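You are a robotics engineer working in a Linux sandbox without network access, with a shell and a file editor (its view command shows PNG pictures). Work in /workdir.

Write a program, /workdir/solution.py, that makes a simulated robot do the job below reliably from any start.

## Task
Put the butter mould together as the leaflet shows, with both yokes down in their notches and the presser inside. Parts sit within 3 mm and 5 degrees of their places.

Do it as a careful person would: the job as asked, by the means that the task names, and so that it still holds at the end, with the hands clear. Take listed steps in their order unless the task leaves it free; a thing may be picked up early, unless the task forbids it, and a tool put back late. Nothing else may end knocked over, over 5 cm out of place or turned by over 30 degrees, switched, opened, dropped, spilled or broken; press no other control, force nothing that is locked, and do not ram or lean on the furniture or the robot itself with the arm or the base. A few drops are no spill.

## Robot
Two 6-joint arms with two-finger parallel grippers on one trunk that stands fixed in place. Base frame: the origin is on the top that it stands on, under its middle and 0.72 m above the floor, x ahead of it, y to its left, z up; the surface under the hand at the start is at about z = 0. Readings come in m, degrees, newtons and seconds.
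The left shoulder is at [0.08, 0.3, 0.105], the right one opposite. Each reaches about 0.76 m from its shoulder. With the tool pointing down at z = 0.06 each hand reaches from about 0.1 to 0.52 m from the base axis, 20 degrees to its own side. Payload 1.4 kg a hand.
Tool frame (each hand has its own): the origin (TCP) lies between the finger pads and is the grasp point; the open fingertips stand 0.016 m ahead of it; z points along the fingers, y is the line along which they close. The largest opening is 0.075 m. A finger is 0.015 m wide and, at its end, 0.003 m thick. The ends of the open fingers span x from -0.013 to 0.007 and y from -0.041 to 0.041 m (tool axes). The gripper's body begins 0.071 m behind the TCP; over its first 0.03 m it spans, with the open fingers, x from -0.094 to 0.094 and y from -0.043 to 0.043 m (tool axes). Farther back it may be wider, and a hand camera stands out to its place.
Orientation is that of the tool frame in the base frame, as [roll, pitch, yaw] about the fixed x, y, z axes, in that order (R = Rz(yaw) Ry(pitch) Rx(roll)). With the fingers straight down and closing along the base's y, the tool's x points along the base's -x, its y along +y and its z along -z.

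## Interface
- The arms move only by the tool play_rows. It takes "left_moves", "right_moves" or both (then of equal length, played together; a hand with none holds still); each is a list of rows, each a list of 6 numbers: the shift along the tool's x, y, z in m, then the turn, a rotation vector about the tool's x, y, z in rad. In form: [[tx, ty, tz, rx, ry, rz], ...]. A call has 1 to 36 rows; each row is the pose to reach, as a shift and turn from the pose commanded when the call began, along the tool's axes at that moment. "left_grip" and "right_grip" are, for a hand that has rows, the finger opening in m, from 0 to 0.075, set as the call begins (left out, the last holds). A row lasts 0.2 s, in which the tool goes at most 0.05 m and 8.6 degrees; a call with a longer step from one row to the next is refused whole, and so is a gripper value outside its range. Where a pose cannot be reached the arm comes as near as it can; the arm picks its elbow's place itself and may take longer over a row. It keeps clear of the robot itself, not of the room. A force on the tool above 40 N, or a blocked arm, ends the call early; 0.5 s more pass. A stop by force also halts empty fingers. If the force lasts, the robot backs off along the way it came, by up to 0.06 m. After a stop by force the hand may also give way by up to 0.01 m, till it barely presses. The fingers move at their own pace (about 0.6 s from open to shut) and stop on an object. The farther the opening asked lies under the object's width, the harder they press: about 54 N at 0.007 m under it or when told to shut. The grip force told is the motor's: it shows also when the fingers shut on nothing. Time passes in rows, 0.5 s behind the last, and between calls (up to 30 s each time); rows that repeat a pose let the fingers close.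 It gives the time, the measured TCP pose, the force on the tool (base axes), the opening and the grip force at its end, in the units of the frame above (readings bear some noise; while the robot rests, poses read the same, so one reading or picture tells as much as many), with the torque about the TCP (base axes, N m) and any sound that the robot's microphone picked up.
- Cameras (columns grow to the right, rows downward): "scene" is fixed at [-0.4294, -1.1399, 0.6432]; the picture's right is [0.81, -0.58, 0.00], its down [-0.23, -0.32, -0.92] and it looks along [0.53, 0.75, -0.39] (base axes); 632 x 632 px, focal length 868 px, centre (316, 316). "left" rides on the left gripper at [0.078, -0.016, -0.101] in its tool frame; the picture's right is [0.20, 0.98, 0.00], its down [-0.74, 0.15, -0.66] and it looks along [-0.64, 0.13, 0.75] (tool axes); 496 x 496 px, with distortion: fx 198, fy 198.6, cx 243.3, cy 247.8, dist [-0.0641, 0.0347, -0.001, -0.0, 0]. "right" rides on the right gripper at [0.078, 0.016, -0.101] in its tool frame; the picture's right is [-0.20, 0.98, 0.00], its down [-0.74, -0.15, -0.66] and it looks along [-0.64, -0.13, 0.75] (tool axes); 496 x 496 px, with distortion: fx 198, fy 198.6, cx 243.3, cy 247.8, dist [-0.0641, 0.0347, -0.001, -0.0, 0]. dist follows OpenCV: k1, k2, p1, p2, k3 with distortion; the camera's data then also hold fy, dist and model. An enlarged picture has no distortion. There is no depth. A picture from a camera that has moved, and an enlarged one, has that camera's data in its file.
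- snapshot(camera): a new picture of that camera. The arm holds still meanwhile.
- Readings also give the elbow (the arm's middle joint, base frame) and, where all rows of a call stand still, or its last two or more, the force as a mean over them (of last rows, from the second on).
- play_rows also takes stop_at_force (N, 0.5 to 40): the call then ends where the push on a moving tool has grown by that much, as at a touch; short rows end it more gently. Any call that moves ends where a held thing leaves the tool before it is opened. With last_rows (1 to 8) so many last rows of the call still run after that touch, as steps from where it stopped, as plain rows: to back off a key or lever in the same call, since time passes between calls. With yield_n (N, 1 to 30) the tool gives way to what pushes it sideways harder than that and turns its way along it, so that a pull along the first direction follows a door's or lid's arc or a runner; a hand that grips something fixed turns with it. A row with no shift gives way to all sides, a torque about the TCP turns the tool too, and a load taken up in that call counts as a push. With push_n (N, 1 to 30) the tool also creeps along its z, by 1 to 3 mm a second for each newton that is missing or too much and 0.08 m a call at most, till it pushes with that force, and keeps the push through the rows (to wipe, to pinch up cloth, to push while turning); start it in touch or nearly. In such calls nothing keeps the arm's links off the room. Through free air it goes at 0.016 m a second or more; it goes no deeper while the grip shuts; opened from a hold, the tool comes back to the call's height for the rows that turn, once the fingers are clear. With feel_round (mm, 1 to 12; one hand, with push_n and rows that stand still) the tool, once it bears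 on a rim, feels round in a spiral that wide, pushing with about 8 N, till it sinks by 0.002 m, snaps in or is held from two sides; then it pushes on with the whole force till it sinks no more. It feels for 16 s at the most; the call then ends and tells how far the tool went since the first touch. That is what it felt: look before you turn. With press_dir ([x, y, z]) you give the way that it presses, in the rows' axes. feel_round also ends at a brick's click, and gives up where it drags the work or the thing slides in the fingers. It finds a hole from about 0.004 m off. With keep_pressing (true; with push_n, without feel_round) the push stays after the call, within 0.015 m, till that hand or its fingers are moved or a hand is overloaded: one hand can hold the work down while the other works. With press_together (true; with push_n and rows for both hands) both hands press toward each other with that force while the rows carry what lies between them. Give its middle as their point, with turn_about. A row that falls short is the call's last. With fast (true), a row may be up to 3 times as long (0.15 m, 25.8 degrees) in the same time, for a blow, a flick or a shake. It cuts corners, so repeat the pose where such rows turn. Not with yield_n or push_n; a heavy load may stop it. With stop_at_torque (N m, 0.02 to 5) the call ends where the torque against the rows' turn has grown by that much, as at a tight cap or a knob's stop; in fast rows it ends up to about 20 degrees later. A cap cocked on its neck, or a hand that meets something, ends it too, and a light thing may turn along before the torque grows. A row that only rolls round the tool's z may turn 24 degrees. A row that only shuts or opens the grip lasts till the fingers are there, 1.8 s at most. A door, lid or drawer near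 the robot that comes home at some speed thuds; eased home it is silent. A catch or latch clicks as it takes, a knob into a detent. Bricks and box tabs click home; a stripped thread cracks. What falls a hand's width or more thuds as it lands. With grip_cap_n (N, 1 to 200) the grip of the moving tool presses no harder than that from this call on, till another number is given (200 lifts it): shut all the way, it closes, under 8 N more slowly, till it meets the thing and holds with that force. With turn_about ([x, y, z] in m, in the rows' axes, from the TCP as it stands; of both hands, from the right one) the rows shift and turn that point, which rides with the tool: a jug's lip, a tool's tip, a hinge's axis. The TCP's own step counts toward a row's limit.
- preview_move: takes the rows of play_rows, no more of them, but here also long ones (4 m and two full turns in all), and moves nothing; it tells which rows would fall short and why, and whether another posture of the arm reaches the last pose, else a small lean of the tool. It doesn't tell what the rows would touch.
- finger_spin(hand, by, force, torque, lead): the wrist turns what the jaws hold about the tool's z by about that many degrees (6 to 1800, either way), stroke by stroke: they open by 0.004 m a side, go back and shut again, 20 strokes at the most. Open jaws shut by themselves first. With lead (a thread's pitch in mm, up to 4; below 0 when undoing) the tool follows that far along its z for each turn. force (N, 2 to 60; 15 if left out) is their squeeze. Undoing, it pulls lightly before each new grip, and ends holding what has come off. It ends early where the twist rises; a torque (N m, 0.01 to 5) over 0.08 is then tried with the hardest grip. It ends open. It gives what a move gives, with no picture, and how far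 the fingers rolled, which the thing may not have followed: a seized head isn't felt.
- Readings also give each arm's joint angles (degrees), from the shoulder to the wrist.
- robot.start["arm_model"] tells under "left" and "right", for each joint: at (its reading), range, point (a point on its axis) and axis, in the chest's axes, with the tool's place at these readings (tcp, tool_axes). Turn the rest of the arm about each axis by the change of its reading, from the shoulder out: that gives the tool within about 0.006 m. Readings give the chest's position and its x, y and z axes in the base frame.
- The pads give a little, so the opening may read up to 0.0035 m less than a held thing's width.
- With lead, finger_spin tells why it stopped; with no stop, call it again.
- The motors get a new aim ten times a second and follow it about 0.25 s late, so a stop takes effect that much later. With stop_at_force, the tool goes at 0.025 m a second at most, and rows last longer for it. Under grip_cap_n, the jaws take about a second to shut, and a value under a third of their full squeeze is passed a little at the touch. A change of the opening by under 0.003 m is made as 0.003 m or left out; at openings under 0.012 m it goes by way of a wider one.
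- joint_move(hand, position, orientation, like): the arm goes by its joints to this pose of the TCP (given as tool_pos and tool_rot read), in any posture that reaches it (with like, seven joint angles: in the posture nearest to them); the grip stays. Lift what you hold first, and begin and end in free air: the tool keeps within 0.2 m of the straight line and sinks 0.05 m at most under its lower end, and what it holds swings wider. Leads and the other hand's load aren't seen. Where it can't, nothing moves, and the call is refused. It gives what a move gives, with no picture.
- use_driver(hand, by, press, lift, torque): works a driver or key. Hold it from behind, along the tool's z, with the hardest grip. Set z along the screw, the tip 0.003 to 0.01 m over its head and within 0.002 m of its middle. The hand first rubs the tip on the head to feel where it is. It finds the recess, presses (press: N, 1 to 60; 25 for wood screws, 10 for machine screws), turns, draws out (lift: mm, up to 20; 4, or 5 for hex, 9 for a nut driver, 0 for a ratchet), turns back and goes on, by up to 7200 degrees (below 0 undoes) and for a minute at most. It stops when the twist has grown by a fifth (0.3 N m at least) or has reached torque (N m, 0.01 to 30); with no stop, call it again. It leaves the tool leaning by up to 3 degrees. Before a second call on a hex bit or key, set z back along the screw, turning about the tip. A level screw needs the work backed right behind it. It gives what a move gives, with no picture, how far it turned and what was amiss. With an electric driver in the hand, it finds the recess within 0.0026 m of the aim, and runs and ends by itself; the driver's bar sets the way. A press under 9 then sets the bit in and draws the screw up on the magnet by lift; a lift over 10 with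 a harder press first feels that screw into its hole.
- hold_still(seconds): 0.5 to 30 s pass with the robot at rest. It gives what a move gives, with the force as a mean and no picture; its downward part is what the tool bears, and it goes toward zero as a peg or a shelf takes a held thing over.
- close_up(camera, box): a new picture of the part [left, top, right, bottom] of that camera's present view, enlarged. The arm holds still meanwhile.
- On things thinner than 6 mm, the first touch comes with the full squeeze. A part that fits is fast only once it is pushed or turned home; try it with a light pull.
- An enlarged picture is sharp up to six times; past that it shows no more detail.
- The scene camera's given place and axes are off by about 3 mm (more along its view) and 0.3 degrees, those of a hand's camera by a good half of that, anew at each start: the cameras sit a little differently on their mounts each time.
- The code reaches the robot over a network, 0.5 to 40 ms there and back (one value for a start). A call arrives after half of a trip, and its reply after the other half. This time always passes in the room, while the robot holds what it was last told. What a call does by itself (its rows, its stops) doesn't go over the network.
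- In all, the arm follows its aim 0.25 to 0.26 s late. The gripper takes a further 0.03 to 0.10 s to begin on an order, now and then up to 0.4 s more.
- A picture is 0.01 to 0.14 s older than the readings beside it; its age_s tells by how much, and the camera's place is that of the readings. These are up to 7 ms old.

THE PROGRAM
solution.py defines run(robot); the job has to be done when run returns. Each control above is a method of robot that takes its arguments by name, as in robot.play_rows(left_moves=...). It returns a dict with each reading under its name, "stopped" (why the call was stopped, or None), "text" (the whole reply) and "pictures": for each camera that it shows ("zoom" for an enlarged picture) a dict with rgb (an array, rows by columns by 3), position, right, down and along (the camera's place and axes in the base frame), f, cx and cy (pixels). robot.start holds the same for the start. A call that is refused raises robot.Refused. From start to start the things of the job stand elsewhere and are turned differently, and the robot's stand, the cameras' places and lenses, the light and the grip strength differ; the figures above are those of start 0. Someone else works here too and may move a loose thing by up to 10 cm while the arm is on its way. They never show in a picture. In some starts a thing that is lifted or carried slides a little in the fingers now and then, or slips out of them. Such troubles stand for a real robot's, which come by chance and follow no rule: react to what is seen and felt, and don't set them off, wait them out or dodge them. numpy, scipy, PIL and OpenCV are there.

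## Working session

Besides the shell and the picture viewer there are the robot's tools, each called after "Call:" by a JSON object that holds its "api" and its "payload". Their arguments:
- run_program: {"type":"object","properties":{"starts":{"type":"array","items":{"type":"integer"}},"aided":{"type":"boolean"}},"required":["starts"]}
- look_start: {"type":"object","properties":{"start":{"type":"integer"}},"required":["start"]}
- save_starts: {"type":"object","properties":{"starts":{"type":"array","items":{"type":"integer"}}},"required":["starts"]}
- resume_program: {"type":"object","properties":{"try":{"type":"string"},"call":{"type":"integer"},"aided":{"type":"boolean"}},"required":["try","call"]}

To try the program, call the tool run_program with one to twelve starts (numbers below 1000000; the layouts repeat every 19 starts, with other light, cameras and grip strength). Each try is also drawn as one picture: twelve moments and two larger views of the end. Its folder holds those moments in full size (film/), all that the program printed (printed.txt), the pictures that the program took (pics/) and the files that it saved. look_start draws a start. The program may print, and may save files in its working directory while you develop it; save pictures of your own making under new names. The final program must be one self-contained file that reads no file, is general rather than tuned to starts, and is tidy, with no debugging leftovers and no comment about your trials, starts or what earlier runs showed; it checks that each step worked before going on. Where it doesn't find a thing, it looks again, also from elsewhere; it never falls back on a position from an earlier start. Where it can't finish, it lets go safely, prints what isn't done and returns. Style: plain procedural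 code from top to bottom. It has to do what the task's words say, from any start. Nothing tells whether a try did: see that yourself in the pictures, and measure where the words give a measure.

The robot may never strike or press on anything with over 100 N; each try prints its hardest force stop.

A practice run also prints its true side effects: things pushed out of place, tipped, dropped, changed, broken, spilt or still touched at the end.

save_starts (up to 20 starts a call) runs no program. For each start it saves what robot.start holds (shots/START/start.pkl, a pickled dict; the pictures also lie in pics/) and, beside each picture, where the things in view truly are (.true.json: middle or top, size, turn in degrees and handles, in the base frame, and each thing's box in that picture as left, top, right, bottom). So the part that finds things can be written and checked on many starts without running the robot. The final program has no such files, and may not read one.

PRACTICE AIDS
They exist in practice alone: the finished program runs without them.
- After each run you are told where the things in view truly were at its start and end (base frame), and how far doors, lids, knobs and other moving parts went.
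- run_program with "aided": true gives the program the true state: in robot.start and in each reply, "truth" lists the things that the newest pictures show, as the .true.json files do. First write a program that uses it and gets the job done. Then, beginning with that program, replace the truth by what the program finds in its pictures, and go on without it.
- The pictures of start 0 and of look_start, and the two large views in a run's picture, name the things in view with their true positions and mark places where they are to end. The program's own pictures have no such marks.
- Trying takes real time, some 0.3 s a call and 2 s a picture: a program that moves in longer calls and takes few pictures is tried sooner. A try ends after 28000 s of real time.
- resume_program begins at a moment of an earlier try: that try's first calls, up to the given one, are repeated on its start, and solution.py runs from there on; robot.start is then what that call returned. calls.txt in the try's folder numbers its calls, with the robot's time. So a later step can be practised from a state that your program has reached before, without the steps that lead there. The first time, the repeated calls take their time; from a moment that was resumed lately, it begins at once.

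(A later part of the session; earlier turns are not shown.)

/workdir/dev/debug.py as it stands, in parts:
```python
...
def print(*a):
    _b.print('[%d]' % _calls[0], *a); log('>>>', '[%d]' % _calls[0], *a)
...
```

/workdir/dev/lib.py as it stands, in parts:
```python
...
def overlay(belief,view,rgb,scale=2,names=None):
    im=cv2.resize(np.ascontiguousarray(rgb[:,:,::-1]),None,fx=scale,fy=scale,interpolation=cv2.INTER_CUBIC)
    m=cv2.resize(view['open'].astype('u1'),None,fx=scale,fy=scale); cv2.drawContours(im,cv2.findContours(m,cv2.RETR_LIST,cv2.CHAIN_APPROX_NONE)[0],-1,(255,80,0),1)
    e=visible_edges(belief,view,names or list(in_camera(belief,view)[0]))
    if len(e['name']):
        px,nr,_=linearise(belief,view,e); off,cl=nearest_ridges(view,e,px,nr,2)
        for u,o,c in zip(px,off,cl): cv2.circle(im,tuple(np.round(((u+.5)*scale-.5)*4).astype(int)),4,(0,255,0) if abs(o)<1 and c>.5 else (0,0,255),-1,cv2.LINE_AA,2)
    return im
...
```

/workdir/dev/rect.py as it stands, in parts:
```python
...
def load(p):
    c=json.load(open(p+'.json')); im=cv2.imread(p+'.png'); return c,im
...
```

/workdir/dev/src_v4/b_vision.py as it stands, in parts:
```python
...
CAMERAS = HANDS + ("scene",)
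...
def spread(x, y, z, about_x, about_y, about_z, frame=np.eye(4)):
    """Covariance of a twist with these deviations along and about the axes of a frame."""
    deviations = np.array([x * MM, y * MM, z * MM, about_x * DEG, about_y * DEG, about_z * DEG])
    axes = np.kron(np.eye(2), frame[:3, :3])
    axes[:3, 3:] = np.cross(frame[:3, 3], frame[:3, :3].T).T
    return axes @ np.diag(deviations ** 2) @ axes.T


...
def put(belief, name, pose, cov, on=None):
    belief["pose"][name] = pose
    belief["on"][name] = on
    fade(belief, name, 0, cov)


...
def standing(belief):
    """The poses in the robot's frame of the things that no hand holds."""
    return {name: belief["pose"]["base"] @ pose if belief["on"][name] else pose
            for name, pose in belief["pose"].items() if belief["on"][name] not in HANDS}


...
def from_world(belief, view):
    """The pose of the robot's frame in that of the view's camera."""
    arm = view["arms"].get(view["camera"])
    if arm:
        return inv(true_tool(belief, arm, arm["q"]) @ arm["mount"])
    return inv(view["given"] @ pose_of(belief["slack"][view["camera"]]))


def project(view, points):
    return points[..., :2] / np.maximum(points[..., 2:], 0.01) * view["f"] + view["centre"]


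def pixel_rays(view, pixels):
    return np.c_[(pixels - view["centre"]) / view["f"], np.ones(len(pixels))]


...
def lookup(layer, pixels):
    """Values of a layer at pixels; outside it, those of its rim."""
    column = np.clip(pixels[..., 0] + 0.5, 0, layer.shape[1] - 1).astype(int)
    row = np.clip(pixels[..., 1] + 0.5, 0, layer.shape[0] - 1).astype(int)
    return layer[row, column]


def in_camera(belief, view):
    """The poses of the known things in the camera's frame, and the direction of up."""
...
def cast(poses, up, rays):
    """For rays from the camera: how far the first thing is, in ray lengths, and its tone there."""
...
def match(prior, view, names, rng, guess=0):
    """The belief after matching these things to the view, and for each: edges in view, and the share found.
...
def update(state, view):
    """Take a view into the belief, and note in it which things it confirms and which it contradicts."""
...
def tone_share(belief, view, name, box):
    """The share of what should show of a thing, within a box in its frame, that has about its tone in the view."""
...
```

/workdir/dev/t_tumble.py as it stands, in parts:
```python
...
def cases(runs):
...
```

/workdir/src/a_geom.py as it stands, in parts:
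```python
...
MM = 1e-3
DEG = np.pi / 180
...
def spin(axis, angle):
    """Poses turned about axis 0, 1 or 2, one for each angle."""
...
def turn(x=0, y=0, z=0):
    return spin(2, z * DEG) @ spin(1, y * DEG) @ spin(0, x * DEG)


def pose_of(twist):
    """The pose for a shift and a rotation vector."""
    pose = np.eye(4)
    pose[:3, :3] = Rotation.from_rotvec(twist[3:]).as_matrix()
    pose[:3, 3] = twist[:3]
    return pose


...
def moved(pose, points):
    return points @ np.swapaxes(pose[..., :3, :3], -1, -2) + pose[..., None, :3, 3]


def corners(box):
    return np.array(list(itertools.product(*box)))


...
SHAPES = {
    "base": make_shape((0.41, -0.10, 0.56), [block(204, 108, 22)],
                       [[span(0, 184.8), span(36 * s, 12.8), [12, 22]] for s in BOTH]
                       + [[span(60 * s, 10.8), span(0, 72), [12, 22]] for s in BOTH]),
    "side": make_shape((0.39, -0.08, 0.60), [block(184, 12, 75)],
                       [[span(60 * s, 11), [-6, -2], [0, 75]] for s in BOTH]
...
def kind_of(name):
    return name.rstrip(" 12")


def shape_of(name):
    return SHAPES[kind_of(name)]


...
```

```bash
cd /workdir; cat > dev/tumble.py <<'EOF'
RELIEF_CELL = 2 * MM
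FLIPS = {"side": [turn(), turn(z=180), turn(x=180), turn(y=180)], "end": [turn(), turn(y=90)],
         "yoke": [turn(), turn(x=180)], "presser": [turn()]}


def relief_cells(points):
    return (points[..., :2] + np.float32([0, 0.85])) / RELIEF_CELL


def relief(belief):
    """A map of how high the known things stand over the bench."""
    heights = np.zeros((850, 330), np.float32)
    for name, pose in standing(belief).items():
        for box in shape_of(name)["boxes"] if name != "leaflet" else ():
            points = moved(pose, corners(box))
            outline = cv2.convexHull(relief_cells(points).round().astype(np.int32))
            heights = np.maximum(heights, cv2.fillConvexPoly(heights * 0, outline, points[:, 2].max()))
    return cv2.erode(heights, np.ones((3, 3)))


def misfit(tones, expected):
    return (((tones - expected) / np.float32([0.35, 0.17])) ** 2).sum(-1)


def backdrop(belief, view):
    """For each pixel: its tones, how badly the known things explain them, and how deep these things lie."""
    world = inv(from_world(belief, view))
    rays = pixel_rays(view, np.indices(view["open"].shape)[::-1].reshape(2, -1).T)
    depth, expected = cast(*in_camera(belief, view), rays)
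    tones = view["tones"].reshape(-1, 2)
    bench = np.isinf(depth)
    expected[bench, 0] = tones[bench, 0]
    depth[bench] = -world[2, 3] / (rays[bench] @ world[2, :3]).clip(None, -0.01)
    spots = moved(world, rays * depth[:, None])
    shown = view["open"].ravel() & (expected[:, 1] != SHAPES["leaflet"]["tone"][2]) & (spots[:, 0] < 0.62)
    layers = np.c_[tones, misfit(tones, expected).clip(0, 4), depth * shown]
    return layers.reshape(*view["open"].shape, 4).astype(np.float32), spots


def rested(shape, poses, heights):
    """The poses lowered till they touch what is under them. The slots of the racks let them sink a little."""
    points = moved(poses, shape["faces"][0][:200])
    rise = (lookup(heights, relief_cells(points)) - points[..., 2]).max(1)
    poses[:, 2, 3] += np.maximum(np.clip(0, rise - 11 * MM, rise + MM), -moved(poses, shape["skin"])[..., 2].min(1))
    return poses


def cover(shape, poses, view, world, layers, count=400):
    """How much better a part at each of these poses explains the view than the known things alone."""
    top, upright, red = shape["tone"]
    points, normals = shape["faces"][:, :count]
    bright = upright + (top - upright) * (poses[:, 2, :3] @ normals.T).clip(0)
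    poses = np.float32(world @ poses)
    points, normals = moved(poses, points), normals @ poses[:, :3, :3].swapaxes(1, 2)
    facing = (-(normals * points).sum(2) / norm(points, axis=2)).clip(0)
    seen = cv2.remap(layers, project(view, points).astype(np.float32), None, cv2.INTER_NEAREST)
    gain = seen[..., 2] - misfit(seen[..., :2], np.dstack([bright, np.full_like(bright, red)])).clip(0, 6)
    return (gain * facing * (points[..., 2] < seen[..., 3] + 5 * MM)).mean(1)


def tumbled_poses(belief, view, name, near, rng):
    """The poses, lying or leaning in any way, in which a part best covers what the known things leave unexplained."""
    shape, world = shape_of(name), from_world(belief, view)
    top, upright, red = shape["tone"]
    layers, spots = backdrop(belief, view)
    heights = relief(belief)
    gain = (layers[..., 2] - misfit(layers[..., :2], [(top + upright) / 2, red]) > 1.5) & (layers[..., 3] > 0)
    spots = spots[(cv2.erode(gain.astype(np.uint8), np.ones((3, 3))).ravel() > 0) & (norm(spots[:, :2] - near[:2], axis=1) < 0.3)]
    if len(spots) < 60:
        return []
    count = 6000
    tries = spin(2, rng.uniform(0, 2 * np.pi, count))
    tries[:, :3, :3] @= (Rotation.from_rotvec(rng.normal(size=(count, 3)) * 14 * DEG)
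                         * Rotation.create_group("O")[rng.integers(24, size=count)]).as_matrix()
    tries[:, :2, 3] = rng.choice(spots, count)[:, :2] + rng.normal(size=(count, 2)) * 12 * MM
    tries = rested(shape, tries @ inv(shape["middle"]), heights)
    tries = tries[np.argsort(-cover(shape, tries, view, world, layers, 120))[:40]]
    for scatter in (14, 12, 10, 8, 6, 5, 4, 3, 2, 2):
        steps = rng.normal(size=(len(tries), 30, 6)) * scatter * ([MM] * 3 + [DEG] * 3) * (rng.random((len(tries), 30, 6)) < 0.6)
        steps[:, 0] = 0
        steps = np.array([pose_of(step) for step in steps.reshape(-1, 6)]).reshape(len(tries), 30, 4, 4)
        tries = rested(shape, (tries[:, None] @ shape["middle"] @ steps @ inv(shape["middle"])).reshape(-1, 4, 4), heights)
        score = cover(shape, tries, view, world, layers)
        best = score.reshape(-1, 30).argmax(1) + 30 * np.arange(len(steps))
        best = best[np.argsort(-score[best])[:max(len(best) * 7 // 8, 12)]]
        tries, score = tries[best], score[best]
    return tries[score > 0.25], (lambda p: cover(shape, p[None], view, world, layers)[0])
EOF
cat > dev/t_tumble2.py <<'EOF'
__name__ = 'x'; exec(open('/workdir/dev/t_tumble.py').read())
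ims = []
for run, k, name, T, st, view in cases(sys.argv[1:]):
    st['trusted'] = set(CAMERAS); update(st, view); B = st['belief']; shape = shape_of(name); mid = shape['middle']
    tb = json.load(open('/workdir/runs/%s/tb.json' % run)) if 0 else None
    t = time.time(); r = tumbled_poses(B, view, name, np.array(T['centre']), st['rng'])
    print(run, k, view['camera'], name, 'tilt', T['tilt'])
    if not r: continue
    out = []
    for p in r[0][:4]:
        for f in FLIPS[kind_of(name)]:
            pose = p @ mid @ f @ inv(mid); trial = copy.deepcopy(B)
            for rnd in (8, 3):
                put(trial, name, pose, spread(rnd, rnd, rnd, rnd, rnd, rnd, mid))
                tr, seen = match(trial, view, [name], st['rng']); pose = tr['pose'][name]
            out.append((seen[name][1], seen[name][0] / len(shape['points']), tone_share(tr, view, name, shape['bounds']), r[1](pose), pose, tr))
    out.sort(key=lambda o: -o[0] - 0.3 * o[3])
    for sh, c, tone, cov, p, tr in out[:3]:
        print('     share %.2f count %.2f tone %.2f cover %.2f' % (sh, c, tone, cov), (((p @ mid)[:3, 3] - T['centre']) * 1e3).round().astype(int), '%.0f' % np.degrees(np.arccos(p[2, 2].clip(-1, 1))), 'y up %.2f' % p[2, 1], 'low %.0f' % (moved(p, shape['skin'])[:, 2].min() * 1e3))
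    if out: cv2.imwrite('/tmp/tb_%s_%d.jpg' % (run, k), overlay(out[0][-1], view, (view['colours'] - 12).clip(0, 255).astype('u1'), 1.5, [name]))
EOF
python3 dev/t_tumble2.py 023_start{0,1,2,3,5} > /tmp/o1 2>&1 & python3 dev/t_tumble2.py 023_start{6,7,8,9,11} > /tmp/o2 2>&1; wait; cat /tmp/o1 /tmp/o2
```

```text
023_start0 11 right end 1 tilt 90
023_start0 12 scene end 1 tilt 90
023_start0 13 scene end 1 tilt 90
023_start0 14 right end 1 tilt 90
     share 1.00 count 0.57 tone 0.98 cover 1.25 [1 1 3] 89 y up 1.00 low 2
     share 1.00 count 0.57 tone 0.98 cover 1.24 [1 1 3] 89 y up 1.00 low 2
     share 1.00 count 0.57 tone 0.98 cover 1.24 [1 1 3] 91 y up 1.00 low 2
023_start0 15 right end 1 tilt 90
     share 0.98 count 0.37 tone 0.99 cover 0.43 [1 1 4] 88 y up 1.00 low 2
     share 0.97 count 0.23 tone 0.99 cover 0.44 [1 2 1] 85 y up 1.00 low -2
     share 0.95 count 0.23 tone 0.99 cover 0.43 [1 2 4] 84 y up 0.99 low -1
023_start0 16 right end 1 tilt 90
023_start1 11 right presser tilt 0
     share 0.93 count 0.31 tone 0.96 cover 0.63 [-11  -5   3] 5 y up 0.02 low -2
     share 0.93 count 0.32 tone 0.95 cover 0.61 [-11  -5   4] 4 y up 0.03 low -1
     share 0.91 count 0.30 tone 0.96 cover 0.60 [-15  -6   5] 6 y up 0.03 low -1
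023_start1 12 scene presser tilt 0
     share 0.96 count 0.66 tone 0.99 cover 0.87 [-5 -9  9] 1 y up -0.01 low 8
     share 0.94 count 0.66 tone 0.99 cover 0.89 [-3 -5  2] 1 y up -0.02 low 2
     share 0.58 count 0.75 tone 0.96 cover 0.91 [ -5 -29   5] 28 y up -0.46 low -6
023_start1 13 scene presser tilt 0
     share 1.00 count 0.66 tone 0.96 cover 0.90 [-2 -2 -2] 0 y up 0.00 low -2
     share 1.00 count 0.66 tone 0.96 cover 0.90 [-2 -2 -2] 0 y up 0.00 low -2
     share 0.35 count 0.76 tone 0.94 cover 0.87 [ -5 -34   9] 31 y up -0.51 low -3
023_start1 14 right presser tilt 0
023_start1 15 right presser tilt 0
     share 0.97 count 0.56 tone 0.96 cover 0.85 [-3 -3  0] 1 y up -0.02 low -1
     share 0.96 count 0.56 tone 0.96 cover 0.85 [-3 -3  0] 1 y up -0.02 low -1
     share 0.96 count 0.56 tone 0.96 cover 0.85 [-3 -3  0] 1 y up -0.02 low -1
023_start1 16 right presser tilt 0
023_start2 11 right side 2 tilt 66
     share 0.88 count 0.16 tone 1.00 cover 0.79 [-12  -3   0] 89 y up 1.00 low 13
     share 0.87 count 0.16 tone 1.00 cover 0.79 [-13  -3   0] 89 y up 1.00 low 13
     share 0.87 count 0.15 tone 1.00 cover 0.78 [-12  -3   0] 89 y up 1.00 low 13
023_start2 12 scene side 2 tilt 66
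     share 0.93 count 0.42 tone 1.00 cover 1.21 [-6  5  7] 68 y up 0.93 low 6
     share 0.90 count 0.42 tone 1.00 cover 1.20 [-7  8 11] 69 y up 0.94 low 10
     share 0.92 count 0.46 tone 0.99 cover 1.09 [-6  4  6] 67 y up -0.92 low 5
023_start2 13 scene side 2 tilt 66
     share 0.87 count 0.41 tone 1.00 cover 1.20 [ 0 -4 -6] 64 y up 0.90 low -9
     share 0.87 count 0.41 tone 1.00 cover 1.20 [ 0 -4 -6] 64 y up 0.90 low -10
     share 0.87 count 0.41 tone 1.00 cover 1.20 [ 0 -4 -6] 64 y up 0.90 low -9
023_start2 14 right side 2 tilt 66
     share 0.78 count 0.27 tone 1.00 cover 0.75 [-6 -5 16] 63 y up 0.89 low 6
     share 0.78 count 0.27 tone 1.00 cover 0.75 [-6 -5 16] 63 y up 0.89 low 7
     share 0.77 count 0.27 tone 1.00 cover 0.74 [-6 -5 16] 63 y up 0.89 low 7
023_start2 15 right side 2 tilt 66
     share 0.81 count 0.35 tone 1.00 cover 0.86 [-3 -2  1] 68 y up 0.93 low 1
     share 0.81 count 0.35 tone 1.00 cover 0.85 [-3 -2  1] 68 y up 0.93 low 1
     share 0.81 count 0.35 tone 1.00 cover 0.85 [-3 -2  1] 68 y up 0.93 low 1
023_start2 16 right side 2 tilt 66
023_start3 11 right yoke 1 tilt 120
     share 0.78 count 0.13 tone 0.90 cover 0.13 [-38 -65  52] 10 y up 0.12 low 40
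     share 0.79 count 0.12 tone 0.91 cover 0.08 [-23 -64  49] 9 y up 0.10 low 37
     share 0.38 count 0.41 tone 0.96 cover 0.17 [-43 -54  57] 173 y up -0.11 low 51
023_start3 12 scene yoke 1 tilt 120
     share 0.74 count 0.59 tone 0.96 cover 0.59 [-5  0 -3] 141 y up -0.62 low -8
     share 0.72 count 0.65 tone 1.00 cover 0.60 [-4 -2 -3] 113 y up -0.92 low -2
     share 0.71 count 0.60 tone 0.93 cover 0.60 [-14   8  25] 110 y up -0.67 low -7
023_start3 13 scene yoke 1 tilt 120
     share 0.82 count 0.40 tone 1.00 cover 0.26 [-10  20  20] 29 y up 0.32 low -3
     share 0.78 count 0.43 tone 1.00 cover 0.37 [-13  23  29] 144 y up 0.34 low -0
     share 0.77 count 0.56 tone 1.00 cover 0.34 [-18  23  30] 35 y up -0.35 low 2
023_start3 14 right yoke 1 tilt 120
     share 0.97 count 0.13 tone 0.78 cover 0.07 [-51 -61  26] 10 y up -0.17 low 18
     share 0.95 count 0.18 tone 0.72 cover 0.12 [-42 -57  24] 7 y up 0.07 low 14
     share 0.93 count 0.11 tone 0.85 cover 0.10 [-56 -62  28] 10 y up 0.14 low 17
023_start3 15 right yoke 1 tilt 120
023_start3 16 right yoke 1 tilt 120
023_start5 13 right end 2 tilt 90
023_start5 14 scene end 2 tilt 90
     share 0.93 count 0.75 tone 0.98 cover 0.98 [-3  4  3] 91 y up 1.00 low 2
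     share 0.92 count 0.75 tone 0.98 cover 0.97 [-3  5  4] 91 y up 1.00 low 3
     share 0.92 count 0.75 tone 0.98 cover 0.97 [-3  5  4] 91 y up 1.00 low 3
023_start5 15 scene end 2 tilt 90
     share 1.00 count 0.44 tone 1.00 cover 0.96 [-2  0 -1] 90 y up 1.00 low -1
     share 1.00 count 0.44 tone 1.00 cover 0.96 [-2  1  0] 90 y up 1.00 low 0
     share 1.00 count 0.44 tone 1.00 cover 0.95 [-2  2  1] 90 y up 1.00 low 1
023_start5 16 right end 2 tilt 90
     share 1.00 count 0.26 tone 0.98 cover 0.83 [-3  2  5] 89 y up 1.00 low 4
     share 1.00 count 0.38 tone 0.97 cover 0.83 [-3  2  4] 91 y up 1.00 low 3
     share 1.00 count 0.38 tone 0.97 cover 0.83 [-3  2  4] 90 y up 1.00 low 4
023_start5 17 right end 2 tilt 90
023_start5 18 right end 2 tilt 90
023_start6 11 right side 2 tilt 72
     share 0.99 count 0.16 tone 1.00 cover 0.91 [ 0 -2  1] 73 y up 0.96 low 1
     share 0.98 count 0.17 tone 1.00 cover 0.91 [ 0 -2  1] 73 y up 0.96 low 1
     share 0.98 count 0.16 tone 1.00 cover 0.91 [ 0 -2  1] 74 y up 0.96 low 1
023_start6 12 scene side 2 tilt 72
     share 0.74 count 0.40 tone 0.97 cover 1.05 [ 0 -6  6] 106 y up 0.96 low 5
     share 0.70 count 0.47 tone 1.00 cover 1.10 [ 0 -4  3] 72 y up 0.95 low 2
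     share 0.70 count 0.40 tone 0.98 cover 1.06 [ 1 -2  0] 107 y up 0.96 low 0
023_start6 13 scene side 2 tilt 72
     share 0.91 count 0.47 tone 1.00 cover 1.08 [ 1 -2  1] 72 y up 0.95 low -0
     share 0.91 count 0.47 tone 1.00 cover 1.08 [ 1 -3  1] 72 y up 0.95 low 1
     share 0.91 count 0.47 tone 1.00 cover 1.08 [ 1 -3  1] 72 y up 0.95 low 0
023_start6 14 right side 2 tilt 72
     share 0.88 count 0.35 tone 1.00 cover 1.05 [ 0 -2  1] 73 y up 0.96 low 2
     share 0.79 count 0.38 tone 0.99 cover 1.07 [ 2 -1 -5] 85 y up 1.00 low 1
     share 0.79 count 0.38 tone 0.99 cover 1.07 [ 2 -1 -6] 85 y up 1.00 low 1
023_start6 15 right side 2 tilt 72
     share 0.80 count 0.48 tone 1.00 cover 1.13 [-2 -3  0] 73 y up 0.95 low -0
     share 0.79 count 0.48 tone 1.00 cover 1.13 [-2 -3  0] 73 y up 0.95 low -0
     share 0.79 count 0.48 tone 1.00 cover 1.13 [-2 -3  0] 73 y up 0.95 low -0
023_start6 16 right side 2 tilt 72
023_start7 16 right yoke 2 tilt 90
     share 0.98 count 0.57 tone 0.98 cover 0.65 [ 1 -2 -3] 89 y up -1.00 low -5
     share 0.61 count 0.61 tone 0.97 cover 0.59 [-2 -2  3] 75 y up 0.97 low -3
     share 0.65 count 0.62 tone 0.91 cover 0.20 [-5 -5 33] 28 y up 0.42 low 10
023_start7 17 scene yoke 2 tilt 90
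023_start7 18 scene yoke 2 tilt 90
023_start7 19 right yoke 2 tilt 90
     share 0.79 count 0.29 tone 0.91 cover 0.33 [-11  -4  25] 126 y up -0.76 low 0
     share 0.75 count 0.33 tone 1.00 cover 0.15 [-9 -9 30] 35 y up 0.47 low 0
     share 0.71 count 0.23 tone 1.00 cover 0.12 [-74  76  48] 151 y up 0.45 low 25
023_start7 20 right yoke 2 tilt 90
     share 0.92 count 0.64 tone 0.98 cover 0.52 [ 0 -1 -2] 87 y up -1.00 low -3
     share 0.85 count 0.32 tone 1.00 cover 0.35 [-17 -30  29] 145 y up -0.17 low -10
     share 0.83 count 0.59 tone 1.00 cover 0.34 [-17 -26  35] 26 y up 0.14 low 1
023_start7 21 right yoke 2 tilt 90
023_start8 11 left side 2 tilt 73
     share 0.98 count 0.28 tone 1.00 cover 0.69 [1 5 1] 72 y up 0.95 low 0
     share 0.98 count 0.28 tone 1.00 cover 0.69 [1 5 1] 72 y up 0.95 low 0
     share 0.98 count 0.28 tone 1.00 cover 0.69 [1 5 1] 72 y up 0.95 low 1
023_start8 12 scene side 2 tilt 73
     share 0.97 count 0.57 tone 1.00 cover 1.09 [1 7 2] 73 y up -0.95 low 2
     share 0.97 count 0.57 tone 1.00 cover 1.09 [1 7 3] 73 y up -0.95 low 2
     share 0.97 count 0.57 tone 1.00 cover 1.09 [1 7 2] 73 y up -0.95 low 2
023_start8 13 scene side 2 tilt 73
     share 0.90 count 0.66 tone 1.00 cover 1.08 [2 6 0] 72 y up -0.95 low 0
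     share 0.90 count 0.66 tone 1.00 cover 1.09 [2 6 0] 72 y up -0.95 low 0
     share 0.90 count 0.66 tone 1.00 cover 1.08 [2 6 0] 72 y up -0.95 low 0
023_start8 14 left side 2 tilt 73
     share 0.97 count 0.47 tone 1.00 cover 0.85 [1 5 0] 73 y up -0.96 low 0
     share 0.97 count 0.47 tone 1.00 cover 0.85 [1 5 0] 73 y up -0.96 low 0
     share 0.97 count 0.47 tone 1.00 cover 0.85 [1 5 0] 73 y up -0.96 low 0
023_start8 15 left side 2 tilt 73
     share 0.94 count 0.59 tone 1.00 cover 0.83 [0 6 0] 73 y up -0.96 low 0
     share 0.94 count 0.59 tone 1.00 cover 0.84 [0 6 0] 73 y up -0.96 low 0
     share 0.94 count 0.59 tone 1.00 cover 0.84 [0 6 0] 73 y up -0.96 low 0
023_start8 16 left side 2 tilt 73
023_start9 11 left side 1 tilt 105
     share 0.96 count 0.43 tone 1.00 cover 1.38 [ 7 -3 -1] 103 y up 0.97 low -2
     share 0.96 count 0.43 tone 1.00 cover 1.38 [ 7 -3 -1] 103 y up 0.97 low -2
     share 0.96 count 0.43 tone 1.00 cover 1.38 [ 7 -3 -1] 104 y up 0.97 low -2
023_start9 12 scene side 1 tilt 105
     share 0.96 count 0.53 tone 1.00 cover 1.43 [ 6 -4  1] 105 y up 0.97 low 0
     share 0.95 count 0.53 tone 1.00 cover 1.43 [ 7 -4  1] 105 y up 0.97 low 0
     share 0.95 count 0.53 tone 1.00 cover 1.41 [ 7 -4  0] 105 y up 0.97 low -1
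023_start9 13 scene side 1 tilt 105
     share 0.91 count 0.52 tone 0.99 cover 1.42 [ 7 -4  0] 104 y up 0.97 low -0
     share 0.91 count 0.52 tone 0.99 cover 1.42 [ 7 -4  0] 104 y up 0.97 low -0
     share 0.90 count 0.52 tone 0.99 cover 1.42 [ 6 -4  0] 104 y up 0.97 low 0
023_start9 14 left side 1 tilt 105
     share 0.87 count 0.38 tone 0.98 cover 0.99 [ 6 -3  1] 104 y up 0.97 low 0
     share 0.87 count 0.38 tone 0.98 cover 1.00 [ 6 -3  1] 105 y up 0.97 low 1
     share 0.87 count 0.38 tone 0.98 cover 1.00 [ 6 -3  1] 105 y up 0.97 low 1
023_start9 15 left side 1 tilt 105
     share 0.93 count 0.29 tone 1.00 cover 0.82 [ 6 -3  1] 104 y up 0.97 low 1
     share 0.93 count 0.29 tone 1.00 cover 0.82 [ 6 -3  1] 104 y up 0.97 low 1
     share 0.93 count 0.29 tone 1.00 cover 0.82 [ 6 -3  1] 104 y up 0.97 low 1
023_start9 16 left side 1 tilt 105
023_start11 11 right end 2 tilt 92
     share 0.90 count 0.37 tone 0.99 cover 0.79 [-8  2  2] 73 y up 0.94 low -5
     share 0.90 count 0.37 tone 0.99 cover 0.79 [-8  2  2] 73 y up 0.94 low -5
     share 0.88 count 0.37 tone 0.99 cover 0.79 [-8  2  2] 73 y up 0.94 low -5
023_start11 12 scene end 2 tilt 92
     share 0.87 count 0.74 tone 1.00 cover 1.25 [-5  1 -1] 89 y up 0.97 low -1
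     share 0.87 count 0.74 tone 0.99 cover 1.23 [-5  3  2] 89 y up 0.97 low 3
     share 0.84 count 0.70 tone 0.99 cover 1.25 [-5 -1 -5] 89 y up 0.98 low -4
023_start11 13 scene end 2 tilt 92
023_start11 14 right end 2 tilt 92
023_start11 15 right end 2 tilt 92
     share 0.93 count 0.49 tone 1.00 cover 0.91 [-7  2  2] 89 y up 0.97 low 3
     share 0.91 count 0.49 tone 1.00 cover 0.91 [-5  0 -1] 89 y up 0.98 low 0
     share 0.90 count 0.49 tone 1.00 cover 0.91 [-5 -1 -2] 89 y up 0.98 low -1
023_start11 16 right end 2 tilt 92
     share 0.90 count 0.66 tone 0.99 cover 1.12 [-7  0 -1] 89 y up 0.99 low 3
     share 0.88 count 0.69 tone 0.99 cover 1.11 [-6  0 -1] 89 y up 0.99 low 2
     share 0.87 count 0.71 tone 0.99 cover 1.11 [-7  0  0] 89 y up 0.99 low 3
```

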